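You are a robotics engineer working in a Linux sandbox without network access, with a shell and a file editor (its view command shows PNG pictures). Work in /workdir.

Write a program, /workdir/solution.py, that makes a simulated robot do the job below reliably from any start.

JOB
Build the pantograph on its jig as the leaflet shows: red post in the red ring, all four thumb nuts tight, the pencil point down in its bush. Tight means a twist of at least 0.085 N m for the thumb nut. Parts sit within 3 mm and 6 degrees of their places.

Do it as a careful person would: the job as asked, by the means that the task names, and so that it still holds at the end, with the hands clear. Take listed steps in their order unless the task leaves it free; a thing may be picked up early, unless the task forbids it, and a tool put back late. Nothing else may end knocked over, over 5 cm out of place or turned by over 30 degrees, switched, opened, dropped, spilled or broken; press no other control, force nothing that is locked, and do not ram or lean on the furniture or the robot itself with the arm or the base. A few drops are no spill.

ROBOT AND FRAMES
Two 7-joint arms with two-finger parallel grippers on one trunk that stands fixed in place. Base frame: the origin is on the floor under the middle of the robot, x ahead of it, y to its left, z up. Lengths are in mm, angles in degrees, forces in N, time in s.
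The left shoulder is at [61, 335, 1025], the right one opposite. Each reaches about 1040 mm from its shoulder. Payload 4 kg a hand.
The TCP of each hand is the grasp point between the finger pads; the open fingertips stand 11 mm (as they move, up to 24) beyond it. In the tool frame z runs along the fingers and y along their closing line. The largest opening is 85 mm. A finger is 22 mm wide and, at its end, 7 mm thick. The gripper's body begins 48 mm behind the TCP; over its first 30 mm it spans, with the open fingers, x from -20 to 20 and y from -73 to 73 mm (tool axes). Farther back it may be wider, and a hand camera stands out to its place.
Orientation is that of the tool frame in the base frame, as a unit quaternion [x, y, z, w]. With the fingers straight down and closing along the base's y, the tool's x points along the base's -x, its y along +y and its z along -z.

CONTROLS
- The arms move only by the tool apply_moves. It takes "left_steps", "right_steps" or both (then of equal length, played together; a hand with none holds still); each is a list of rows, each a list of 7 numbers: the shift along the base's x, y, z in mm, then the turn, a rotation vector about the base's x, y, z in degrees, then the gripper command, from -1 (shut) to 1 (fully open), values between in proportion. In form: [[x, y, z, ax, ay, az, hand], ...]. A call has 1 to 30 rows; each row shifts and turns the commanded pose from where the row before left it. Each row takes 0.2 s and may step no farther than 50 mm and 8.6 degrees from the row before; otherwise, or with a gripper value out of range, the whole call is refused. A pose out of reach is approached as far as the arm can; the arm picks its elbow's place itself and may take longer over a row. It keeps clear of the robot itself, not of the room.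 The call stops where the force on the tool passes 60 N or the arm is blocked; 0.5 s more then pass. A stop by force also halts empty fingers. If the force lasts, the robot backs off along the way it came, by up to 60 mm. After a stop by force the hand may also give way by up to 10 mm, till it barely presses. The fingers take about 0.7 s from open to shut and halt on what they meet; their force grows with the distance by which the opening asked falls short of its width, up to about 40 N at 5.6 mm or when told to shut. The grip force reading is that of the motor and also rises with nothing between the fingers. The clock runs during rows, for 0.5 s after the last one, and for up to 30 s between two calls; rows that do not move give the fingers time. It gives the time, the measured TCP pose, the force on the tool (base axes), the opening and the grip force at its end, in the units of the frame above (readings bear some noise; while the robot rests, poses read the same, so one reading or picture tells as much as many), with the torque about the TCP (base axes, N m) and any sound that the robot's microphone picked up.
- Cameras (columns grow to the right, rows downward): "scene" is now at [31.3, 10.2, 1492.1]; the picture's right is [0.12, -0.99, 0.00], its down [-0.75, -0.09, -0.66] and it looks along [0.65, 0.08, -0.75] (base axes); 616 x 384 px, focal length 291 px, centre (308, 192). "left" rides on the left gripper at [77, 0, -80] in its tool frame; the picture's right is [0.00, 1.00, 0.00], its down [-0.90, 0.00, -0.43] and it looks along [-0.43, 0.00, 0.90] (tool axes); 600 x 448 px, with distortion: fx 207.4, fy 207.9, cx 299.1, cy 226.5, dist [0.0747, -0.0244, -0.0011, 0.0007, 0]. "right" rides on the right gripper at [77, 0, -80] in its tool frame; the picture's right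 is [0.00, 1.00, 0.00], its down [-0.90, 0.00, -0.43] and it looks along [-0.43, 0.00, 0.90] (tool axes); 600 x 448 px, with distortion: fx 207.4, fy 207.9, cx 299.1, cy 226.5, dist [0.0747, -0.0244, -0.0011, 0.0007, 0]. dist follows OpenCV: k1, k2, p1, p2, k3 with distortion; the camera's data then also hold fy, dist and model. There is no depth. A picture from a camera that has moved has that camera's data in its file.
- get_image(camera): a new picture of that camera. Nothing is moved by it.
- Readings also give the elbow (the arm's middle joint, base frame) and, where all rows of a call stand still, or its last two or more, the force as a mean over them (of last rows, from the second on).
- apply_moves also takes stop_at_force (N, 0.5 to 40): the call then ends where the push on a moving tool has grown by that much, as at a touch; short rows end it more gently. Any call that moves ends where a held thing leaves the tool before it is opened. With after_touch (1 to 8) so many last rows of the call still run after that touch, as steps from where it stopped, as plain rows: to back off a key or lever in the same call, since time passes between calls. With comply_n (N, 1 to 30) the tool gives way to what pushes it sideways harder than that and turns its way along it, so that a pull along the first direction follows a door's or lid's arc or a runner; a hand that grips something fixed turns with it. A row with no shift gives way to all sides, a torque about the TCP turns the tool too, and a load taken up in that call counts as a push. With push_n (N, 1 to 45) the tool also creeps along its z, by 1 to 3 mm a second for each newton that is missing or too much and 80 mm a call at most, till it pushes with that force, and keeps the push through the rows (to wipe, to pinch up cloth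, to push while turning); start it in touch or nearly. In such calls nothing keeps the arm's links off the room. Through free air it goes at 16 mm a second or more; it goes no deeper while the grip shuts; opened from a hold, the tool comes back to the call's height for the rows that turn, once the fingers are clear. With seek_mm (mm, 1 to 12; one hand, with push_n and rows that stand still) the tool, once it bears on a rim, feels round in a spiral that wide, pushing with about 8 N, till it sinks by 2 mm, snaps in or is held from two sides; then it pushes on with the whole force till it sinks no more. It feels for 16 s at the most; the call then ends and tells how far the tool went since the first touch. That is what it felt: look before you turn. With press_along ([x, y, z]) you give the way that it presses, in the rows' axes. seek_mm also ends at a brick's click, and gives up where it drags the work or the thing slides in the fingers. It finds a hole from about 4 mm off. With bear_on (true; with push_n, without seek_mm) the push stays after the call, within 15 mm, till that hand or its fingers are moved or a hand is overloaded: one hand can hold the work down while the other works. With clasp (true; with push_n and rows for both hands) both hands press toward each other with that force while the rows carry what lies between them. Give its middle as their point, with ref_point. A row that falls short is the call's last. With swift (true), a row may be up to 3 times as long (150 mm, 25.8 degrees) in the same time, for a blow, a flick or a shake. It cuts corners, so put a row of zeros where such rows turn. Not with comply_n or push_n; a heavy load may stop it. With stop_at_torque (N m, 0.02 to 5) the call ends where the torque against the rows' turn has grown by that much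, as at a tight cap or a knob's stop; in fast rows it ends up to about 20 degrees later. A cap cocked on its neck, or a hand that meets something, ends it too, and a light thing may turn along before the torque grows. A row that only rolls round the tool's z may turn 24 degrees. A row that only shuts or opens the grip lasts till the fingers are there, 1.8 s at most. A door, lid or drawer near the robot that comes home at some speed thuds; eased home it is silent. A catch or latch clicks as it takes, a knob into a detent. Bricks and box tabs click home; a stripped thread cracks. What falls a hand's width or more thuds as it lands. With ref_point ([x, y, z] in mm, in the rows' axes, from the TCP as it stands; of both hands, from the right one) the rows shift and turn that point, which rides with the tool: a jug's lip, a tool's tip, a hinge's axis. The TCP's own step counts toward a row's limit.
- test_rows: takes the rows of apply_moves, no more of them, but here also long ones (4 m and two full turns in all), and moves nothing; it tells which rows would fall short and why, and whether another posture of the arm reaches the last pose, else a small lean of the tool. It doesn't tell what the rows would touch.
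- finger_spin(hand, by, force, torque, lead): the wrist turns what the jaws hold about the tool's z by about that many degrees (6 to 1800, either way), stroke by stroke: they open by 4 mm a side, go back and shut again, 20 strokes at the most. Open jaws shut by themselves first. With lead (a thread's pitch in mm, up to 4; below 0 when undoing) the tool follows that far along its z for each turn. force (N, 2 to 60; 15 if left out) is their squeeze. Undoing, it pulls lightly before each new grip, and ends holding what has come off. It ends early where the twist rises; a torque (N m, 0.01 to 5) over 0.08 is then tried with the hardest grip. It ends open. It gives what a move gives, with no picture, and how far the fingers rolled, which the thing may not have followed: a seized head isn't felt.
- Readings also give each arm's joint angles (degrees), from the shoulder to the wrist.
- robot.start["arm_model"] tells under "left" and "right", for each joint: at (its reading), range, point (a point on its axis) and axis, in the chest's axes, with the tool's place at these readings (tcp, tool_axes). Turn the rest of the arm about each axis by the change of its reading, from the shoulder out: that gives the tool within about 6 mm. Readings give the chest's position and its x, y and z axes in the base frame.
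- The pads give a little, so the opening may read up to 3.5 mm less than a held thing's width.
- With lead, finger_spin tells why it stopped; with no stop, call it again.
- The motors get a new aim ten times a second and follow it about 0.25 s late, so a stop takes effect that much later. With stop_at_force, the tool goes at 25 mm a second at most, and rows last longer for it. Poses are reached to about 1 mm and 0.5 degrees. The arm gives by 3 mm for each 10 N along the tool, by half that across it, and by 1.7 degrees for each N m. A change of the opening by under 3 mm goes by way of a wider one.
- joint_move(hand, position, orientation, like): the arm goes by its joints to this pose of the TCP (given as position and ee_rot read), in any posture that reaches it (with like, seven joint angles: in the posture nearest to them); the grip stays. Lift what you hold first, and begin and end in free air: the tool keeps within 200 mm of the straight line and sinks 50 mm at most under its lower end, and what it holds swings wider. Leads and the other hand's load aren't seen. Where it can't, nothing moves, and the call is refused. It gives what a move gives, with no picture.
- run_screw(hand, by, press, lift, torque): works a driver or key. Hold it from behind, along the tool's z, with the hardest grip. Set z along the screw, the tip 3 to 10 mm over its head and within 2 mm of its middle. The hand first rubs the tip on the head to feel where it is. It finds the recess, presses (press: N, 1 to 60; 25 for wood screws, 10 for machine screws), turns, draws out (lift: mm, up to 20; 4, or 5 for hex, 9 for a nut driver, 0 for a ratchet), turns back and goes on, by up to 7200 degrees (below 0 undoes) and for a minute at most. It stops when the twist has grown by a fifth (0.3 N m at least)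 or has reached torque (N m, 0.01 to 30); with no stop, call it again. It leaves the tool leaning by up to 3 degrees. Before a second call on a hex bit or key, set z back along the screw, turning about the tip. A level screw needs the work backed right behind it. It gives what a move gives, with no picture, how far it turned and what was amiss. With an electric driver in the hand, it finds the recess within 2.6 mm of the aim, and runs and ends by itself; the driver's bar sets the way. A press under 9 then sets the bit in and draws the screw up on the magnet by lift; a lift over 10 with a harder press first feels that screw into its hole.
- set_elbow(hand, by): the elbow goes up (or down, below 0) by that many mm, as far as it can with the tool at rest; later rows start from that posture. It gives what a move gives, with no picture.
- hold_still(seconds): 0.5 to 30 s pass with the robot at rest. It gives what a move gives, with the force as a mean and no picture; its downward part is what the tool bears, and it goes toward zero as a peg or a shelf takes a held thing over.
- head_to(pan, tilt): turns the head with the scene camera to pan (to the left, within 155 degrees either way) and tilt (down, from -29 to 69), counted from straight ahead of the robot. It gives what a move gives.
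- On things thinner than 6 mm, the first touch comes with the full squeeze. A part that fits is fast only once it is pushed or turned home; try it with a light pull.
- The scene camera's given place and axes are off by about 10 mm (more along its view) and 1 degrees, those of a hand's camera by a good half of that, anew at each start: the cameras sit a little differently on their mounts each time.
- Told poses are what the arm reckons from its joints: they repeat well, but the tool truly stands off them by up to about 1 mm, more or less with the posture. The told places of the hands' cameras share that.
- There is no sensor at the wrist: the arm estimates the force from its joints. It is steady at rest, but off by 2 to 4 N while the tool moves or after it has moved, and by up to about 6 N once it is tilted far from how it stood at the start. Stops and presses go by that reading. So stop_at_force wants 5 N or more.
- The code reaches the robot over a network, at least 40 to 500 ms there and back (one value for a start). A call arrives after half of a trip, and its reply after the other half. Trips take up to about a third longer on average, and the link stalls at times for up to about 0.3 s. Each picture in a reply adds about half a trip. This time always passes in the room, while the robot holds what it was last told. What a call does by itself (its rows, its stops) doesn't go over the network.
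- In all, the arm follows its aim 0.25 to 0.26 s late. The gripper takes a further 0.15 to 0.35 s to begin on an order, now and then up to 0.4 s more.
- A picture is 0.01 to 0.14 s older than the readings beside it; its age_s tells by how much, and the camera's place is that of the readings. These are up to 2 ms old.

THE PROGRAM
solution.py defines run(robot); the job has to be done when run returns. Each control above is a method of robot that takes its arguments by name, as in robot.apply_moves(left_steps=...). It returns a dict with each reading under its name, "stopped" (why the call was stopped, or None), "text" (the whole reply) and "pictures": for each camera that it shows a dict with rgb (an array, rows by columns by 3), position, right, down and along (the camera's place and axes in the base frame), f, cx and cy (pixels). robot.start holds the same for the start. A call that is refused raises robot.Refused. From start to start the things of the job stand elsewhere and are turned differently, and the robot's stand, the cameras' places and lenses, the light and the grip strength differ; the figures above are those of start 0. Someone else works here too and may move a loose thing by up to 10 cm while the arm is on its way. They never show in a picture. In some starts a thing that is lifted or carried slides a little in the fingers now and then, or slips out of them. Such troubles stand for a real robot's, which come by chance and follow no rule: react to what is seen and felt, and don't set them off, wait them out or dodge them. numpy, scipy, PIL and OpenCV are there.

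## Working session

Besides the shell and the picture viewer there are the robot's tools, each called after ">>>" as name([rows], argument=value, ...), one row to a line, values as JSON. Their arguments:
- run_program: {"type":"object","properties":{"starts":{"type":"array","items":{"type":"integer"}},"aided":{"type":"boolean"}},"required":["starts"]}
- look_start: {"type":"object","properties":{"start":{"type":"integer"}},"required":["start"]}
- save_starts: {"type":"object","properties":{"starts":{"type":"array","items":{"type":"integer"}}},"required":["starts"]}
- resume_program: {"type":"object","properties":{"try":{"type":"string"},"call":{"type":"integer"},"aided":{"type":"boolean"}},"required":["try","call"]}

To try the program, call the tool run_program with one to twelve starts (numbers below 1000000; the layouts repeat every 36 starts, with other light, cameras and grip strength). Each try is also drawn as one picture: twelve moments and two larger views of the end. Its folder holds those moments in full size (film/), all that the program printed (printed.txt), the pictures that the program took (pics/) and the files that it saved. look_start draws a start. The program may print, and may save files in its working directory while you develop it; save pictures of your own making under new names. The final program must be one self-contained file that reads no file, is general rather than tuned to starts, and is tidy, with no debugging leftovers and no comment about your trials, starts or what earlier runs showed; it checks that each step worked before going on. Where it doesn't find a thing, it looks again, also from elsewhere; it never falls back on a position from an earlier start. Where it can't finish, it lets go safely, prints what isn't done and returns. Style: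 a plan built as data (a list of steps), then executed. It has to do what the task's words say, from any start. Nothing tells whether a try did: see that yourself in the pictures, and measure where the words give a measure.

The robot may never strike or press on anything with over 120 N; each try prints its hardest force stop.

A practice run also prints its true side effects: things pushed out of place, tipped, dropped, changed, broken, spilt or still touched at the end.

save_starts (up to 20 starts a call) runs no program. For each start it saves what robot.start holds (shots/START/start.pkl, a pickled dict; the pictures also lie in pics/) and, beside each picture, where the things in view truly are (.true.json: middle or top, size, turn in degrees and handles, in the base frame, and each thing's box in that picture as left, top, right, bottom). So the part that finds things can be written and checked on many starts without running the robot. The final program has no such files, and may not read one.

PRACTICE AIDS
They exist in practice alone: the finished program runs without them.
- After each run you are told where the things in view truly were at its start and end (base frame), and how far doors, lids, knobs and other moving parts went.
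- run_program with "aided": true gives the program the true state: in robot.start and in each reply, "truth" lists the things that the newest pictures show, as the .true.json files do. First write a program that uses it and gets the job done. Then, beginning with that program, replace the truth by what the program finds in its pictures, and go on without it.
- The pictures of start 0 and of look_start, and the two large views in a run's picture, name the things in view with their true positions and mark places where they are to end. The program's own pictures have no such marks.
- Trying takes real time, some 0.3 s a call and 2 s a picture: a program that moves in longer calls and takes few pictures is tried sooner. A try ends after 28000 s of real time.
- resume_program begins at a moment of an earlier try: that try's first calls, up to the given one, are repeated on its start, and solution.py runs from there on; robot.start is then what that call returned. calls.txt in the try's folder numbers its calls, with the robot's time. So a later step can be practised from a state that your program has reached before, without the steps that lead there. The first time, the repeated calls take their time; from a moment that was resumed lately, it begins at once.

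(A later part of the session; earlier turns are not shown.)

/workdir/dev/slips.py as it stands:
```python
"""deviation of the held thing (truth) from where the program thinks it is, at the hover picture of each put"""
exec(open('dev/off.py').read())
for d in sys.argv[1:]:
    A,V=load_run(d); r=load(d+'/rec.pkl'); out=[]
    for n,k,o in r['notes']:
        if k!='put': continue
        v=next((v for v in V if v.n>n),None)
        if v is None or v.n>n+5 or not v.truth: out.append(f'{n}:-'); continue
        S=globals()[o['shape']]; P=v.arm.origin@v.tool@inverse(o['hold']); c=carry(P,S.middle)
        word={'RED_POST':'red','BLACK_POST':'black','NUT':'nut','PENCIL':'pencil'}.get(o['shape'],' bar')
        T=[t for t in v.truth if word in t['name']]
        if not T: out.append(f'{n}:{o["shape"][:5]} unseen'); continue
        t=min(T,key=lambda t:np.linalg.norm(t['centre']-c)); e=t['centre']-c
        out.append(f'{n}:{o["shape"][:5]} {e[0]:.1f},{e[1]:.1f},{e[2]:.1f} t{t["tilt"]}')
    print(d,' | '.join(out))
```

```bash
cd /workdir; for s in 40 53 59 39 52 44 45 51; do echo "== $s"; grep -A9 'EMPTY' runs/017_start$s/log.txt | grep OFFSET | awk '{printf "%s:%s/%s ",substr($2,1,5),$3,$5}'; echo; awk '/^EMPTY/{e=1} /^OFFSET/{if(e){e=0}else{printf "%s:%s/%s ",substr($2,1,5),$3,$5}} /^TWIST/{printf "TW%s ",$2}' runs/017_start$s/log.txt; echo; done; python3 dev/slips.py runs/017_start{40,53,59,39,52,44,45,51}
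```

```text
== 40
RED_P:6.61/0.53 BLACK:inf/0.26 BLACK:inf/0.3 LONG_:inf/0.16 SHORT:inf/0.28 NUT:8.09/0.44 
RED_P:2.05/0.83 BLACK:1.05/0.8 BLACK:1.71/0.83 BLACK:0.86/0.75 LONG_:1.21/0.95 SHORT:0.8/0.91 SHORT:0.83/0.82 BUSH_:0.98/0.9 NUT:1.45/0.89 TW0.08 TW0.1 TW0.08 TW0.07 NUT:1.77/0.91 
== 53
RED_P:8.94/0.46 BLACK:7.04/0.38 BLACK:inf/0.3 LONG_:inf/0.17 SHORT:inf/0.29 NUT:8.14/0.44 PENCI:inf/0.25 
RED_P:1.11/0.84 BLACK:1.27/0.79 BLACK:1.24/0.84 BLACK:2.03/0.85 LONG_:0.6/0.95 SHORT:1.13/0.94 SHORT:1.11/0.78 BUSH_:1.19/0.9 NUT:0.81/0.93 TW0.1 TW0.15 NUT:1.06/0.9 PENCI:15.97/0.63 PENCI:16.47/0.62 PENCI:3.33/0.78 PENCI:16.18/0.64 PENCI:3.51/0.71 PENCI:16.59/0.6 PENCI:2.76/0.77 
== 59
RED_P:inf/0.29 BLACK:inf/0.27 BLACK:inf/0.22 LONG_:inf/0.18 SHORT:inf/0.24 NUT:inf/0.13 PENCI:inf/0.24 
RED_P:0.95/0.84 BLACK:0.95/0.54 BLACK:0.94/0.87 BLACK:1.03/0.84 LONG_:1.34/0.92 SHORT:1.28/0.87 SHORT:0.89/0.76 BUSH_:1.34/0.87 NUT:1.67/0.89 TW0.12 TW0.13 TW0.13 TW0.14 NUT:1.35/0.72 PENCI:1.07/0.64 
== 39
RED_P:inf/0.34 BLACK:inf/0.28 BLACK:inf/0.23 LONG_:inf/0.12 SHORT:inf/0.3 NUT:inf/0.34 PENCI:inf/0.21 
RED_P:1.48/0.57 BLACK:2.08/0.77 BLACK:2.01/0.8 BLACK:inf/0.34 BLACK:9.54/0.36 BLACK:inf/0.27 BLACK:inf/0.33 BLACK:inf/0.32 BLACK:2.09/0.79 LONG_:1.08/0.94 SHORT:1.03/0.91 SHORT:1.07/0.74 BUSH_:1.17/0.89 NUT:0.62/0.88 TW0.12 TW0.15 NUT:0.97/0.69 PENCI:1.86/0.72 
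== 52
RED_P:8.63/0.51 BLACK:inf/0.26 BLACK:inf/0.27 LONG_:inf/0.24 SHORT:inf/0.3 NUT:inf/0.14 PENCI:inf/0.23 
RED_P:0.8/0.76 BLACK:1.05/0.82 BLACK:1.2/0.73 BLACK:1.56/0.66 LONG_:1.1/0.95 SHORT:1.07/0.96 SHORT:1.18/0.77 BUSH_:1.35/0.9 NUT:1.06/0.85 TW0.16 NUT:1.68/0.91 PENCI:8.86/0.71 PENCI:9.2/0.72 PENCI:7.19/0.76 PENCI:9.45/0.62 PENCI:7.29/0.74 PENCI:9.03/0.65 PENCI:7.18/0.69 PENCI:9.39/0.64 
== 44
RED_P:inf/0.33 BLACK:inf/0.25 BLACK:inf/0.33 LONG_:inf/0.27 SHORT:inf/0.33 NUT:9.56/0.35 PENCI:inf/0.16 
RED_P:1.35/0.81 BLACK:0.85/0.52 BLACK:1.06/0.86 BLACK:0.72/0.82 LONG_:1.06/0.94 SHORT:0.79/0.95 SHORT:1.43/0.83 BUSH_:1.42/0.92 NUT:1.81/0.91 TW0.18 NUT:0.57/0.92 PENCI:9.98/0.56 PENCI:1.34/0.55 
== 45
RED_P:inf/0.35 BLACK:inf/0.29 BLACK:inf/0.24 LONG_:inf/0.23 SHORT:inf/0.26 NUT:9.49/0.39 PENCI:inf/0.24 
RED_P:inf/0.29 RED_P:0.94/0.69 BLACK:1.09/0.68 BLACK:1.19/0.82 BLACK:0.98/0.78 LONG_:1.3/0.96 SHORT:0.78/0.93 SHORT:0.69/0.78 BUSH_:1.36/0.87 NUT:1.86/0.92 TW0.19 NUT:1.41/0.89 PENCI:1.68/0.6 
== 51
RED_P:6.72/0.59 BLACK:inf/0.27 BLACK:inf/0.31 LONG_:inf/0.26 SHORT:inf/0.31 NUT:9.38/0.42 
RED_P:0.92/0.67 BLACK:0.53/0.76 BLACK:2.16/0.93 BLACK:0.67/0.69 LONG_:0.88/0.91 SHORT:0.96/0.93 SHORT:0.96/0.8 BUSH_:inf/0.3 BUSH_:1.55/0.92 NUT:5.59/0.88 
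runs/017_start40 66:RED_P 0.9,1.5,1.5 t90 | 78:RED_P 0.5,1.5,1.1 t1 | 99:BLACK 0.9,0.1,1.3 t0 | 115:BLACK 0.0,0.1,1.5 t1 | 135:BLACK 1.6,0.8,1.1 t0 | 156:LONG_ -0.1,0.5,-2.2 t3 | 172:SHORT -0.9,0.6,-1.8 t0 | 192:SHORT -0.2,-0.7,-1.6 t0 | 208:BUSH_ -0.2,-0.8,-1.7 t0 | 228:NUT 1.0,-1.0,-1.5 t1
runs/017_start53 66:RED_P -1.0,0.6,0.0 t88 | 79:RED_P -2.1,1.1,-2.0 t91 | 92:RED_P 0.7,-0.5,-0.2 t0 | 113:BLACK 0.0,-0.6,-1.2 t0 | 131:BLACK 0.4,-1.1,0.1 t1 | 151:BLACK -0.0,-0.7,0.1 t1 | 172:LONG_ -2.2,0.7,-1.3 t0 | 188:SHORT -2.3,0.5,-1.3 t0 | 208:SHORT -1.9,-0.8,-1.8 t0 | 224:BUSH_ -2.4,-1.2,-1.5 t0 | 244:NUT -0.9,-0.4,0.2 t0 | 297:PENCI 0.0,-1.2,-0.4 t0
runs/017_start59 73:RED_P -0.3,2.0,-0.1 t90 | 85:RED_P -0.7,0.3,-1.0 t0 | 106:BLACK -0.4,-0.8,0.1 t1 | 123:BLACK 0.3,-0.1,-2.0 t0 | 144:BLACK 0.5,0.2,-0.1 t0 | 165:LONG_ 0.3,-0.1,0.0 t0 | 181:SHORT 0.2,-0.5,-0.6 t0 | 201:SHORT -0.3,-0.8,-0.2 t0 | 217:BUSH_ 0.2,-0.5,0.4 t0 | 238:NUT 1.6,2.1,-0.9 t0 | 310:PENCI 0.5,0.3,-0.7 t0
runs/017_start39 72:RED_P 1.2,1.1,0.4 t90 | 85:RED_P 0.3,0.3,-2.7 t1 | 106:BLACK -1.0,1.1,0.1 t0 | 122:BLACK -1.5,0.9,0.8 t0 | 316:BLACK -0.3,1.0,3.5 t4 | 337:LONG_ -1.6,0.5,-1.1 t1 | 353:SHORT -1.2,0.6,-1.2 t1 | 373:SHORT -1.6,-0.0,-0.5 t0 | 389:BUSH_ -1.6,-1.0,-1.3 t0 | 410:NUT -0.4,0.9,0.5 t1 | 464:PENCI -0.7,0.5,-1.2 t0
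runs/017_start52 66:RED_P 0.8,-0.9,0.4 t90 | 79:RED_P -0.5,-0.9,-1.9 t1 | 99:BLACK -2.3,-0.6,0.5 t8 | 117:BLACK 0.5,-0.9,0.4 t0 | 137:BLACK 0.5,-0.1,-0.3 t1 | 159:LONG_ -0.4,-1.0,-1.0 t0 | 175:SHORT -1.7,-0.2,-0.6 t0 | 195:SHORT -1.1,-1.4,-0.5 t0 | 211:BUSH_ -0.2,-0.7,-0.6 t0 | 232:NUT 1.6,-0.3,0.5 t0 | 278:PENCI 0.1,-1.3,-1.4 t0
runs/017_start44 72:RED_P -0.4,-0.1,-0.5 t0 | 94:BLACK 1.1,-0.1,-0.9 t7 | 111:BLACK -2.8,0.6,-0.4 t1 | 131:BLACK 1.0,3.1,6.5 t0 | 144:BLACK -0.3,0.6,0.1 t0 | 164:LONG_ -1.6,1.8,-1.5 t0 | 180:SHORT -0.8,1.7,-2.0 t0 | 200:SHORT -1.7,0.4,-1.7 t0 | 216:BUSH_ -2.1,-0.3,-1.4 t0 | 237:NUT -0.6,1.0,0.1 t0 | 283:PENCI -1.2,-0.1,-0.8 t1
runs/017_start45 66:RED_P 12.1,8.8,8.0 t57 | 109:RED_P -1.2,-0.9,-1.4 t0 | 130:BLACK -0.8,0.0,-0.6 t0 | 147:BLACK 1.3,-0.8,1.1 t0 | 167:BLACK 2.3,-1.2,0.1 t0 | 188:LONG_ -0.9,-0.1,-1.9 t0 | 204:SHORT -1.3,0.5,-1.6 t0 | 224:SHORT -2.1,-1.0,-1.3 t0 | 240:BUSH_ -2.0,-1.5,-2.6 t0 | 261:NUT 2.3,-0.5,0.7 t1 | 307:PENCI 1.7,-0.8,-0.4 t0
runs/017_start51 65:RED_P 0.2,-0.8,-0.1 t0 | 85:BLACK 0.1,-0.4,0.2 t0 | 103:BLACK -0.7,-1.1,0.0 t1 | 123:BLACK 1.3,-1.1,0.3 t90 | 136:BLACK -0.4,-1.3,-0.3 t0 | 156:LONG_ -0.6,-0.0,0.1 t0 | 172:SHORT -0.4,0.1,0.7 t0 | 192:SHORT -1.0,-0.8,0.8 t0 | 238:BUSH_ -1.3,-0.9,0.3 t0 | 259:NUT 2.3,0.3,0.1 t0 | 265:-
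```

```bash
cd /workdir; ls; wc -l src/*.py; cat src/a_head.py src/b_arm.py
```

```text
build.sh
dev
m.png
m2.png
pics
runs
shots
solution.py
src
src_old
start0
tab.py
tab2.py
  104 src/a_head.py
  162 src/b_arm.py
  226 src/c_shape.py
  190 src/d_view.py
   61 src/e_room.py
  162 src/f_find.py
  192 src/g_plan.py
   66 src/h_calib.py
  154 src/i_bench.py
  217 src/j_job.py
 1534 total
"""Build the pantograph on its jig.

Both hand cameras are calibrated on the jig. Every part is then found in pictures, gripped in a way that
clears the bench and that the arm can also reach at the part's place, set in by feel, and checked.
Lengths are in mm and angles in degrees; poses are 4x4 matrices in the frame of the jig, whose
origin is the middle of the red ring, with x toward the far pocket and z up.
"""
from collections import Counter, namedtuple
from contextlib import suppress
from functools import cached_property, lru_cache, partial
import itertools
from itertools import product

import cv2
import numpy as np
from scipy import ndimage
from scipy.spatial.transform import Rotation
from scipy.stats import qmc

X, Y, Z = np.eye(3)
DOWN = np.diag([-1.0, 1.0, -1.0])


class Trouble(Exception):
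    """An attempt went wrong; its task may look again and retry."""


class NoWay(Trouble):
    """The hand cannot get to a pose from where it is."""


class NoRoom(Trouble):
    """A part cannot be gripped where it lies."""


class Slipped(Trouble):
    """What the fingers held did not go along with them."""


# ---------------------------------------------------------------- geometry

def unit(v):
    return v / (np.linalg.norm(v, axis=-1, keepdims=True) + 1e-12)


def turn(vector):
    """Rotation matrix of a rotation vector in degrees."""
    return Rotation.from_rotvec(np.asarray(vector, float), degrees=True).as_matrix()


def turn_of(matrix):
    return Rotation.from_matrix(matrix).as_rotvec(degrees=True)


def frame(position=(0, 0, 0), rotation=np.eye(3)):
    position, rotation = np.asarray(position, float), np.asarray(rotation)
    pose = np.zeros(np.broadcast_shapes(position.shape[:-1], rotation.shape[:-2]) + (4, 4))
    pose[..., :3, :3], pose[..., :3, 3], pose[..., 3, 3] = rotation, position, 1
    return pose


def inverse(pose):
    return np.linalg.inv(pose)


def carry(pose, points):
    """Points given in the frame of a pose (or of many poses), in the outer frame."""
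    points = np.asarray(points, float)
    if points.ndim == 1:
        return pose[..., :3, :3] @ points + pose[..., :3, 3]
    return points @ np.swapaxes(pose[..., :3, :3], -1, -2) + pose[..., None, :3, 3]


def shifted(pose, by):
    return frame(by) @ pose


def spun(pose, about, vector):
    """A pose turned about a fixed point."""
    return frame(about, turn(vector)) @ frame(-np.asarray(about)) @ pose


def wrap(angle, period=360):
    return (angle + period / 2) % period - period / 2


def heading(vector):
    return np.degrees(np.arctan2(vector[..., 1], vector[..., 0]))


def angle_between(a, b):
    return np.degrees(np.arccos(np.clip((unit(a) * unit(b)).sum(-1), -1, 1)))


def pointing(toward=0, lean=0, roll=0):
    """Fingers down, tipped by `lean` toward a heading; at a roll of 180 the camera is on the upper side."""
    return turn(Z * toward) @ turn(-Y * lean) @ DOWN @ turn(Z * roll)


def swing_twist(rotation):
    """Split a tool orientation into a tilt from straight down and a turn about the vertical."""
    swing = unit(np.cross(-Z, rotation[:, 2])) * angle_between(-Z, rotation[:, 2])
    return swing, heading((turn(-swing) @ rotation @ DOWN)[:, 0])


# ---------------------------------------------------------------- arms

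UPPER_ARM, FOREARM, WRIST_TO_TCP = 420.8, 314.4, 309.5
WIDEST, EMPTY = 85.0, 3.0
TURN_STEP = 8.4


def tip_reach(gap):
    """How far the fingertips stand beyond the TCP at an opening."""
    return np.interp(gap, [0, 14, 21, 30, 40, 50, 68, 85], [23.9, 24.2, 24.1, 23.4, 22.3, 20.8, 16.9, 11.3])


def between(start, goal, step, long_way=False):
    """Poses from one to another, in steps that a row can take."""
    (swing0, twist0), (swing1, twist1) = swing_twist(start[:3, :3]), swing_twist(goal[:3, :3])
    shift, swing, twist = goal[:3, 3] - start[:3, 3], swing1 - swing0, wrap(twist1 - twist0)
    twist -= np.copysign(360, twist) * long_way
    least = max(np.linalg.norm(shift) / step, (abs(twist) + np.linalg.norm(swing)) / TURN_STEP / 1.5, 1)
    for steps in itertools.count(int(np.ceil(least))):
        shares = np.arange(steps + 1)[:, None] / steps
        turns = turn(swing0 + shares * swing) @ turn(Z * (twist0 + shares * twist)) @ DOWN
        if np.linalg.norm(turn_of(turns[1:] @ turns[:-1].transpose(0, 2, 1)), axis=1).max() <= TURN_STEP:
            return frame(start[:3, 3] + shares * shift, turns)


class Link:
    """The robot together with its newest readings."""

    def __init__(self, robot):
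        self.robot, self.reading = robot, robot.start

    def call(self, control, **arguments):
        try:
            reply = getattr(self.robot, control)(**arguments)
        except self.robot.Refused as refusal:
            raise Trouble(f"{control} was refused: {refusal}") from refusal
        if "left_position" in reply:
            self.reading = reply
        return reply


class Arm:
    """One arm: its commanded pose (aim), its opening (gap), its camera and what it can reach.

    Its poses are given in the frame `origin`, which becomes the jig's frame as this arm measures it.
    """

    def __init__(self, link, name):
        self.link, self.name = link, name
        self.side = 1 if name == "left" else -1
        start = link.robot.start
        self.shoulder = np.add(start["chest position"], [*start["arm_model"][name]["point"][0][:2], 0])
        self.origin, self.camera_error, self.white = np.eye(4), np.eye(4), np.ones(3)
        self.aim, self.gap = self.pose, WIDEST

    def move_origin(self, pose):
        self.origin = self.origin @ pose
        self.aim, self.shoulder = inverse(pose) @ self.aim, carry(inverse(pose), self.shoulder)

    def read(self, what):
        return np.array(self.link.reading[f"{self.name}_{what}"])

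    @property
    def pose(self):
        return inverse(self.origin) @ frame(self.read("position"), Rotation.from_quat(self.read("ee_rot")).as_matrix())

    @property
    def width(self):
        return float(self.read("gripper_width"))

    def posture(self, poses):
        """Shoulder-to-wrist distance, wrist bend and wrist roll, with the elbow up and a little out."""
        along = poses[..., :3, 2]
        to_wrist = poses[..., :3, 3] - WRIST_TO_TCP * along - self.shoulder
        stretch = np.linalg.norm(to_wrist, axis=-1)
        line = unit(to_wrist)
        up = unit(Z - line * line[..., 2:])
        out = unit(up + 0.35 * self.side * np.cross(up, line))
        ahead = (stretch ** 2 + UPPER_ARM ** 2 - FOREARM ** 2) / (2 * stretch)
        aside = np.sqrt(np.maximum(UPPER_ARM ** 2 - ahead ** 2, 0))
        forearm = to_wrist - ahead[..., None] * line - aside[..., None] * out
        hinge = np.cross(along, forearm)
        roll = np.arctan2((hinge * poses[..., :3, 0]).sum(-1), (hinge * poses[..., :3, 1]).sum(-1))
        return stretch, angle_between(forearm, along), self.side * np.degrees(roll)

    def strain(self, poses):
        """Zero for easy poses, one at the limit of reach or of a wrist joint."""
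        stretch, bend, roll = self.posture(poses)
        return np.max([(stretch - 690) / 36, (430 - stretch) / 80, (bend - 95) / 15, (25 - bend) / 15,
                       (abs(roll) - 140) / 25, 0 * roll], axis=0)

    def path(self, poses, step=45):
        """Small steps from the first pose through the others, turning the way that the wrist's range allows."""
        def widest_roll(way):
            return abs(self.posture(way)[2]).max()

        path = []
        for last, goal in zip(poses, poses[1:]):
            way = between(last, goal, step)
            if widest_roll(way) > 168:
                way = min(way, between(last, goal, step, long_way=True), key=widest_roll)
            path.extend(way[1:])
        return path

    def rows(self, path, gap=None):
        """One row for each pose of a path; the aim follows the rows as they are rounded."""
        self.gap = self.gap if gap is None else gap
        rows, aim = [], self.origin @ self.aim
        for pose in path:
            pose = self.origin @ pose
            row = np.round([*(pose[:3, 3] - aim[:3, 3]), *turn_of(pose[:3, :3] @ aim[:3, :3].T)], 1)
            aim = frame(aim[:3, 3] + row[:3], turn(row[3:]) @ aim[:3, :3])
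            rows.append([*row.tolist(), round(2 * self.gap / WIDEST - 1, 3)])
        self.aim = inverse(self.origin) @ aim
        return rows

    def play(self, rows, **options):
        """Play rows; tell whether they were stopped."""
        for first in range(0, len(rows), 30):
            reply = self.link.call("apply_moves", **{f"{self.name}_steps": rows[first:first + 30]}, **options)
            if "out of reach" in reply["text"]:
                self.aim = self.pose
                raise Trouble(f"the {self.name} hand came to the end of its reach")
            if reply["stopped"]:
                return True
        return False

    def glide(self, rows):
        """Play rows that should meet nothing."""
        if self.play(rows):
            self.aim, why = self.pose, self.link.reading["stopped"]
            raise (Slipped if "left the tool" in why else Trouble)(why)

    def move(self, pose, gap=None, step=45, rest=0):
        self.glide(self.rows(self.path([self.aim, pose], step) + [pose] * rest, gap))

    def grip(self, gap):
        self.move(self.aim, gap=gap)
        return self.width

    def feel(self, shift, force=6, step=2):
        """Go along a line until something is touched; tell whether that happened."""
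        start, way = self.aim, unit(np.asarray(shift, float))
        touched = self.play(self.rows(self.path([start, shifted(start, shift)], step)), stop_at_force=force)
        if touched:
            self.aim = shifted(start, way * (way @ (self.pose[:3, 3] - start[:3, 3])))
        return touched

    def seek(self, radius, force=9):
        """Press down and feel round for the hole."""
        self.play(self.rows([self.aim] * 2), push_n=force, seek_mm=radius, press_along=[0, 0, -1])
        self.aim = self.pose

    def look(self):
        """Take a picture at rest. The camera's place also corrects the aim, which drifts with every stop."""
        view = View(self, self.link.call("get_image", camera=self.name)["pictures"][self.name])
        drift = inverse(self.aim) @ view.tool
        self.aim = self.aim @ frame(drift[:3, 3] / 2, turn(turn_of(drift[:3, :3]) / 2))
        return view
```

```bash
cd /workdir; cat src/j_job.py
```

```text
# ---------------------------------------------------------------- building

NUT_TRAVEL = 6.0  # from resting on the stud to seated, at a pitch of 1 mm
TIGHT = 0.13


class Builder(Bench):
    """The skills that the plan calls."""

    def __init__(self, robot):
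        super().__init__(robot)
        self.carried = None

    def choose_move(self, part):
        if self.loose is None:
            self.survey()
        terrains = {thing: self.terrain(thing) for thing in self.loose if thing.shape is part.shape}
        if not terrains:
            raise Trouble(f"no loose {KINDS[part.shape].name} is to be seen")
        move = best_move(self.arms, terrains, part)
        if move.cost >= FUTILE:
            raise NoRoom(f"there is no room to grip the {KINDS[part.shape].name}")
        return move

    def pick(self, move):
        """Look once more from just above the thing, go down round it and shut the fingers."""
        arm, thing, name = move.arm, move.thing, KINDS[move.thing.shape].name
        terrain, tool = self.terrain(thing), thing.pose @ move.hold
        hovers = np.array([tool @ frame(-Z * HOVER), shifted(tool, Z * HOVER)])
        gap = opening(terrain, tool[None], move.width)[1][0]
        self.travel(arm, hovers[np.argmin(terrain.crowding(hovers, gap) + [0, 1])], gap)
        found = fit(thing.shape, thing.pose, [arm.look()], GROUNDED, (6, 4, 3, 2, 1.5), self.screens(thing))
        if found.score < 0.3 or np.linalg.norm(carry(found.pose, thing.shape.heart) - thing.heart) > 5:
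            raise Trouble(f"the {name} is no longer where it was")
        thing.pose = found.pose
        tool = thing.pose @ move.hold
        arm.move(raised(tool, arm.aim[2, 3]), step=15)
        arm.move(shifted(tool, Z * 22), step=10, rest=1)
        if arm.feel(-Z * 22, 8, 4):
            if arm.aim[2, 3] > tool[2, 3] + 2:
                raise Trouble(f"the fingers met something over the {name}")
            arm.move(shifted(arm.aim, Z * 0.7))
        arm.grip(0)
        self.check_held(move)
        self.carried = move

    @staticmethod
    def check_held(move):
        """On the way to its place a part has to be held by the very faces that were meant."""
        if not (move.width - 2.2 if move.final else EMPTY) < move.arm.width < move.width + 2.2:
            raise Trouble(f"the {KINDS[move.thing.shape].name} is not rightly between the fingers")

    def put(self, move):
        """Carry the thing to the end of a move, lower it by feel and let go."""
        arm, thing, tool = move.arm, move.thing, move.end @ move.hold
        terrain = self.terrain(thing)
        above = 7 + max(0, -terrain.headroom(carry(move.end, thing.shape.cloud), 5)[0])
        self.travel(arm, shifted(tool, Z * above), move=move)
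        self.check_held(move)
        arm.look()
        arm.move(shifted(tool, Z * above), rest=1)
        beyond, leeway = (4, 1.2) if thing.shape is NUT else (0.5, 3)
        if arm.feel(-Z * (above + beyond), 7) and move.final and arm.aim[2, 3] > tool[2, 3] + leeway:
            arm.seek(3)
            if arm.aim[2, 3] > tool[2, 3] + leeway:
                raise Trouble(f"the {KINDS[thing.shape].name} does not go in")
        self.carried, thing.pose = None, move.end
        arm.grip(opening(terrain, tool[None], move.width)[1][0])
        arm.move(shifted(arm.aim, Z * HOVER), step=9, rest=2)

    def offset(self, part, arm):
        """How far from its place slanting views from both sides show a part; infinite if it is not there."""
        views = [self.look_at(arm, part.middle + Y * side, 145 + part.shape.radius / 2) for side in (-110, 110)]
        found = best_of(fit(part.shape, shifted(part.pose, Z * lift), views, SEATED, (5, 4, 3, 2, 1.5),
                            near(part, [JIG, *JIG_FITTINGS, *self.built])) for lift in (0, 6, 12))
        shifts = carry(found.pose, part.shape.corners) - carry(part.pose, part.shape.corners)
        return np.linalg.norm(shifts, axis=1).max() if found.score > 0.35 else np.inf

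    def set_in(self, part, again=False):
        """Bring a part to its place and see that it sits there."""
        if not (again and self.offset(part, self.busy) < 3):
            for _ in range(4):
                move = self.choose_move(part)
                self.pick(move)
                self.put(move)
                if move.final:
                    break
            if not move.final or self.offset(part, move.arm) > 3:
                raise Trouble(f"the {KINDS[part.shape].name} does not sit in its place")
            self.loose.remove(move.thing)
        self.built.append(part)

    def fasten(self, nut, again=False):
        """Set a thumb nut on its stud, run it down and tighten it."""
        if not (again and self.offset(nut, self.busy) < NUT_TRAVEL + 4):
            self.set_in(Thing(NUT, shifted(nut.pose, Z * NUT_TRAVEL)))
            self.built.pop()
        self.screw(nut)
        self.built.append(nut)

    def screw(self, nut):
        """Run a nut down with a light grip, which slips on a seated nut, and then tighten it."""
        _, arm, arc, angle = plan_stroke(self.arms, self.terrain(), nut)
        self.travel(arm, shifted(arc[0], Z * 24), NUT_OPEN)
        arm.look()
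        arm.move(shifted(arc[0], Z * 24))
        if arm.feel(-Z * 24, 8, 4):
            raise Trouble("the fingers met something over the thumb nut")
        for turns in (NUT_TRAVEL + 0.4, 1.5, 1.5, 3):
            try:
                for _ in range(int(np.ceil(turns * 360 / angle))):
                    arm.glide(arm.rows(arc, NUT_LIGHT) + arm.rows(arc[::-1], NUT_OPEN))
            except Slipped:
                rewind(arm, arc)
            twist = self.tighten(arm, nut)
            rewind(arm, arc)
            if twist > TIGHT:
                break
        arm.move(shifted(arm.aim, Z * HOVER), step=9)
        if twist <= TIGHT or self.offset(nut, arm) > 3:
            raise Trouble("the thumb nut does not come tight on its seat")

    def tighten(self, arm, nut):
        """Turn with the hardest grip till the pads slip; the twist is what the wrist sheds as they open."""
        if abs(arm.grip(0) - NUT_WIDTH) > 2.2:
            raise Trouble("the thumb nut is not between the fingers")
        with suppress(Slipped):
            arm.glide(arm.rows(spun(arm.aim, nut.middle, -Z * np.arange(4, 33, 4)[:, None])))
        self.link.call("hold_still", seconds=0.8)
        loaded = arm.read("torque")[2]
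        arm.grip(NUT_OPEN)
        self.link.call("hold_still", seconds=0.8)
        return loaded - arm.read("torque")[2]

    def recover(self):
        """After a trouble: put down what is held, lift the hand clear and forget where things lay."""
        arm, move = self.busy, self.carried
        if move and arm.grip(0) > EMPTY:
            try:
                self.put(to_spare(move._replace(width=round(arm.width)), self.terrain(move.thing)))
            except Trouble:
                if arm.grip(0) > EMPTY:
                    arm.feel(-Z * (arm.aim[2, 3] - TABLE), 7, 4)
        self.carried, self.loose = None, None
        arm.grip(min(max(arm.gap, arm.width + 6), WIDEST))
        arm.move(raised(arm.aim, min(arm.aim[2, 3] + HOVER, 120)), step=9)


def rewind(arm, arc):
    """Open the fingers and go back along an arc to its beginning."""
    reached = np.argmin(np.linalg.norm(arc - arm.aim, axis=(1, 2)))
    arm.glide(arm.rows([arm.aim, *arm.path([arm.aim, arc[reached]]), *arc[reached::-1]], NUT_OPEN))


# ---------------------------------------------------------------- the plan

def post_at(shape, joint):
    return Thing(shape, frame([*JOINTS[joint], -14]))


def bar_between(shape, start, end, height):
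    return Thing(shape, frame([*np.add(start, end) / 2, height], turn(Z * heading(np.subtract(end, start)))))


Task = namedtuple("Task", "words skill part")
LOWER, UPPER = 10, 16

# The steps of the leaflet. Within a step the order of the tasks is free.
PLAN = [
    [Task("find the jig", Builder.locate_jig, JIG)],
    [Task("set the red post in the red ring", Builder.set_in, post_at(RED_POST, "ring")),
     *(Task(f"set a black post in the {joint} pocket", Builder.set_in, post_at(BLACK_POST, joint))
       for joint in ("far", "left", "right"))],
    [Task("lay the plain long bar on the pivot, the left post and the far post", Builder.set_in,
          bar_between(LONG_BAR, PIVOT, JOINTS["far"], LOWER)),
     Task("lay a short bar on the red post and the right post", Builder.set_in,
          bar_between(SHORT_BAR, JOINTS["ring"], JOINTS["right"], LOWER))],
    [Task("lay a short bar on the red post and the left post", Builder.set_in,
          bar_between(SHORT_BAR, JOINTS["ring"], JOINTS["left"], UPPER)),
     Task("lay the long bar with the bush on the far post and the right post", Builder.set_in,
          bar_between(BUSH_BAR, JOINTS["far"], BUSH, UPPER))],
    [Task(f"screw a thumb nut tight on the {joint} post", Builder.fasten, Thing(NUT, frame([*place, 23])))
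     for joint, place in JOINTS.items()],
    [Task("set the pencil in the bush, point down", Builder.set_in, Thing(PENCIL, frame([*BUSH, 0])))],
]
ATTEMPTS = 8


def carry_out(builder, step):
    """Try each task of a step till its check says that it is done; return those that are not."""
    todo, troubles = list(step), Counter()
    while todo and troubles[todo[0]] < ATTEMPTS:
        task = todo[0]
        try:
            if troubles[task]:
                builder.recover()
            task.skill(builder, task.part, again=troubles[task] > 0)
            todo.pop(0)
        except Trouble as trouble:
            print(f"Trying to {task.words}: {trouble}.")
            troubles[task] += 1
            if isinstance(trouble, NoRoom):
                todo.append(todo.pop(0))
    return todo


def run(robot):
    builder, undone = Builder(robot), []
    for step in PLAN:
        undone += step if undone else carry_out(builder, step)
    try:
        if undone:
            builder.recover()
        builder.use(None)
    except Trouble as trouble:
        print(f"Taking the hands away: {trouble}.")
    print(f"Not done: {'; '.join(task.words for task in undone)}." if undone else "The pantograph is built.")
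```

```bash
cd /workdir; cat src/i_bench.py src/h_calib.py
```

```text
# ---------------------------------------------------------------- moving and looking at the bench

STATIONS = {"left": [(100, 40), (-20, 100), (90, 200), (90, 330)],
            "right": [(90, -60), (-20, -40), (10, -190), (30, -330), (160, -290), (150, -190)]}
HOVER, HIGHEST_LIFT = 45, 200
SEARCH_AREA = (-100, -520), (330, 580)
UNSEEN = [Thing(Shape(box((-67, 260), y, (TABLE, top), 1e3))) for y, top in (((-520, 580), 46), ((-520, -130), 75))]


def raised(pose, height):
    return shifted(pose, Z * max(height - pose[2, 3], 0))


def arch(heights):
    """The lowest line over some heights that never bends upward."""
    corners = [0]
    while corners[-1] < len(heights) - 1:
        rises = heights[corners[-1] + 1:] - heights[corners[-1]]
        corners.append(corners[-1] + 1 + np.argmax(rises / np.arange(1, len(rises) + 1)))
    return np.interp(np.arange(len(heights)), corners, heights[corners])


def lies_square(thing):
    """Whether a thing stands upright or lies flat."""
    return abs(wrap(angle_between(thing.pose[:3, 2], Z), 90)) < 1


class Bench:
    """The arms, the things that lie loose (None while they have to be looked for) and the parts built in."""

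    def __init__(self, robot):
        self.link = Link(robot)
        self.arms = [Arm(self.link, name) for name in ("left", "right")]
        self.busy, self.loose, self.built, self.views, self.surveys = None, None, [], [], 0

    def things(self, without=None):
        return [thing for thing in (self.loose or []) + self.built if thing is not without]

    def terrain(self, without=None):
        return Terrain(self.things(without), unseen_room() if self.loose is None else bare_room())

    def use(self, arm):
        """Only one arm at a time works over the table."""
        if self.busy not in (arm, None):
            self.travel(self.busy, parked(self.busy), WIDEST)
        self.busy = arm

    def route(self, arm, goal, points, terrain):
        """Poses that arch over whatever stands in the way, no higher than needed; by way of the jig if need be."""
        start = arm.aim
        hub, limit = [20, 30 * arm.side, max(start[2, 3], goal[2, 3])], max(1.2, arm.strain(start) + 0.05)
        for margin, turns in product((8, 2), ([], [start[:3, :3], goal[:3, :3]], [pointing(0, 0, 180)])):
            path = np.array([start, *arm.path([start, *(frame(hub, each) for each in turns), goal], 30)])
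            lifts = np.maximum(terrain.shortfall(path, points, margin), 0)
            lifts[0] = lifts[0] if lifts[0] < HIGHEST_LIFT else HOVER  # what leans on a wall may slide up it
            path[:, 2, 3] = arch(path[:, 2, 3] + ndimage.maximum_filter1d(lifts, 3))
            if lifts.max() < HIGHEST_LIFT and arm.strain(path).max() < limit:
                return list(path)
        raise NoWay(f"the {arm.name} hand has no clear way")

    def travel(self, arm, goal, gap=None, move=None):
        """Up, across and down to a pose; `move` tells what the hand carries."""
        self.use(arm)
        gap = arm.gap if gap is None else gap
        points = np.vstack(hand_points(round(move.width if move else gap)))
        if move:
            points = np.vstack([points, carry(inverse(move.hold), move.thing.shape.cloud)])
        stops = self.route(arm, goal, points, self.terrain(move and move.thing))
        up = arm.path([arm.aim, stops[0], stops[0]], 15) if stops[0][2, 3] > arm.aim[2, 3] + 1 else []
        down = arm.path([stops[-1], stops[-1], goal], 15) if stops[-1][2, 3] > goal[2, 3] + 1 else []
        arm.glide(arm.rows(up) + arm.rows(arm.path(stops) + down + [goal] * 2, gap))

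    def look_at(self, arm, target, distance, lean=15, roll=180):
        poses = viewpoints(arm, np.asarray(target, float), distance, lean, roll)
        for pose in poses[self.terrain().shortfall(poses, np.vstack(hand_points(round(WIDEST))), 15) < -8][:20]:
            with suppress(NoWay):
                self.travel(arm, pose, WIDEST)
                return arm.look()
        raise NoWay(f"the {arm.name} camera finds no place to look from")

    def locate_jig(self, jig, again=False):
        """Find the jig with the left camera, and then with both cameras more exactly."""
        left, right = self.arms
        if not again:
            self.busy = left
            right.move(parked(right))
        self.use(left)
        left.move_origin(inverse(left.origin))
        left.move_origin(find_jig(left))
        self.calibrate(left)
        right.move_origin(inverse(right.origin) @ left.origin)
        self.calibrate(right)

    def calibrate(self, arm):
        """Find the camera's error and the jig's frame from several views, and the jig's height by a touch."""
        views = [self.look_at(arm, JIG_MARKS.middle, distance, lean, roll)
                 for lean, roll, distance in CALIBRATION_VIEWS]
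        adjust(arm, views, 8, (16, 12, 9, 6, 4, 3, 2, 2))
        self.travel(arm, frame([15, 45 * arm.side, tip_reach(0) + 8], pointing(0, 0, 180)), 0)
        touched, height = arm.feel(-Z * 18, step=1.5), arm.pose[2, 3] - tip_reach(0)
        arm.move(shifted(arm.aim, Z * 20), step=10)
        if not touched or height > 6:
            raise Trouble("the jig's top was not felt where it was seen")
        arm.move_origin(frame(Z * height))
        if adjust(arm, views, 0.05, (4, 3, 2, 1.5, 1.5)) < 0.55:
            raise Trouble(f"the {arm.name} camera's pictures of the jig do not agree")
        balance(arm, views)
        self.views += views

    def survey(self):
        """Look over the whole table, each time from other places, and find all that is not built in."""
        aside = turn(Z * 140 * self.surveys) @ X * 25 * (self.surveys > 0)
        views, self.views, self.loose, self.surveys = self.views, [], None, self.surveys + 1
        for arm in sorted(self.arms, key=lambda arm: arm is not self.busy):
            views += [self.look_at(arm, level([spot], TABLE)[0] + aside, 250, 15, 180 + aside[1])
                      for spot in STATIONS[arm.name]]
        votes, self.loose = Votes(views, *SEARCH_AREA), []
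        for search in SEARCHES:
            wanted = search.most - sum(TWINS.get(part.shape, part.shape) is search.shape for part in self.built)
            found = find(search, votes, [JIG, *JIG_FITTINGS, *self.things()])[:wanted] if wanted else []
            self.loose += found
            for thing in found:
                if search.colour == "post" and (thing.score < 0.45 or not lies_square(thing)):
                    with suppress(NoWay):
                        self.look_closer(thing, search, views)
        for thing in self.loose:
            self.ground(thing, views)

    def look_closer(self, thing, search, views):
        """Find a doubtful or tilted thing anew in close pictures."""
        arm = self.arms[int(thing.middle[1] < 60)]
        close = [self.look_at(arm, thing.middle, 160, lean, roll) for lean, roll in ((20, 110), (35, 180), (20, 250))]
        self.loose.remove(thing)
        votes = Votes(close + nearest_views(views, thing.middle, 1), thing.middle[:2] - 45, thing.middle[:2] + 45)
        found = find(search._replace(most=1), votes, [JIG, *JIG_FITTINGS, *self.things()])
        self.loose += [thing for thing in found[:1] if thing.score > 0.38]

    def ground(self, thing, views):
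        """A thing rests on what is under it, which tells its height better than pictures do."""
        cloud = thing.cloud
        drop = self.terrain(thing).headroom(cloud[cloud[:, 2] < cloud[:, 2].min() + 1], 0)[0]
        if lies_square(thing) and abs(drop) < 5:
            thing.pose = fit(thing.shape, shifted(thing.pose, -Z * drop), nearest_views(views, thing.middle, 5),
                             GROUNDED, (3, 2, 1.5), self.screens(thing)).pose

    def screens(self, thing):
        return near(thing, [JIG, *JIG_FITTINGS, *self.things()])


@lru_cache(maxsize=None)
def unseen_room():
    return Terrain(UNSEEN, bare_room())


# ---------------------------------------------------------------- finding the jig

SIGHT_LINE = turn(-Y * 15) @ Z
JIG_HEIGHT = 753.0
JIG_LOOKOUTS = [(640, 50), (560, 200), (560, -120), (720, 50)]
CALIBRATION_VIEWS = [(15, 180, 280), (15, 100, 200), (30, 60, 230), (40, 180, 200), (15, 260, 200), (8, 300, 240)]


def viewpoints(arm, target, distance, lean=15, roll=180):
    """Poses from which the camera sees a point clear of the fingers, those nearest to the wish first."""
    changes = np.array(list(product((0, -30, 30), range(-40, 41, 5), (0, -35, 35, -70, 70), (0, 25, 50))))
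    toward, lean, roll, distance = (changes + [heading(target - arm.shoulder), lean, roll, distance]).T[..., None]
    rotations = pointing(toward, lean, roll)
    poses = frame(target - np.einsum("nij,nj->ni", rotations, CAMERA[:3, 3] + distance * SIGHT_LINE), rotations)
    strain = arm.strain(poses)
    order = np.argsort(strain + abs(changes) @ [1 / 50, 1 / 80, 1 / 80, 1 / 100])
    return poses[order[strain[order] < 0.9]]


def parked(arm):
    return inverse(arm.origin) @ frame([400, 400 * arm.side, 1000], pointing(0, 0, 180 + 60 * arm.side))


def find_jig(arm):
    """Look down from one place after another till a red patch proves to be the jig's ring."""
    for x, y in JIG_LOOKOUTS:
        arm.move(viewpoints(arm, np.array([x, y, JIG_HEIGHT]), 340)[0], rest=1)
        best = jig_in(arm.look(), x, y)
        if best and best.score > 0.55:
            return best.pose
    raise Trouble("the jig is not to be seen")


def jig_in(view, x, y):
    colours, valid, places = view.from_above((x - 250, y - 350), (x + 200, y + 350), JIG_HEIGHT, 1.5)
    redness = np.log((colours[..., 0] + 15) / (colours[..., 1] + 15))
    redness = ndimage.gaussian_filter(redness, 0.7) - ndimage.median_filter(redness, 21)
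    fits = [fit(JIG_MARKS, frame(middle, turn(Z * yaw)), [view], (10, 10, 10, 1, 1, 6), (10, 7, 5, 3, 2, 2))
            for middle, _, _ in blobs(ndimage.binary_fill_holes(valid & (redness > 0.12)), places, (250, 1500))
            for yaw in range(-16, 17, 8)]
    best = max(fits, key=lambda found: found.score * (found.count > 80), default=None)
    return best and best._replace(pose=upright(best.pose))


def upright(pose):
    return frame(pose[:3, 3], turn(Z * heading(pose[:3, 0])))


def balance(arm, views):
    """Take the jig's top for white."""
    flats = [view.from_above(*np.transpose(JIG_TOP), 0, 4) for view in views]
    colours = np.concatenate([colours[valid] for colours, valid, _ in flats])
    colours = colours[(colours.min(1) > 40) & (colours.max(1) < 240)]
    if len(colours) > 100:
        arm.white = arm.white * np.median(colours / colours.mean(1, keepdims=True), axis=0)


def adjust(arm, views, height_slack, reaches):
    """Correct the jig's frame and the camera's place on its mount, so that all views agree on the jig."""
    found = fit(JIG_MARKS, np.eye(4), views, (10, 10, height_slack, 1e-3, 1e-3, 3), reaches,
                camera_slack=(6, 6, 12, 1, 1, 1))
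    arm.move_origin(upright(found.pose))
    arm.camera_error = arm.camera_error @ found.camera_error
    return found.score
```

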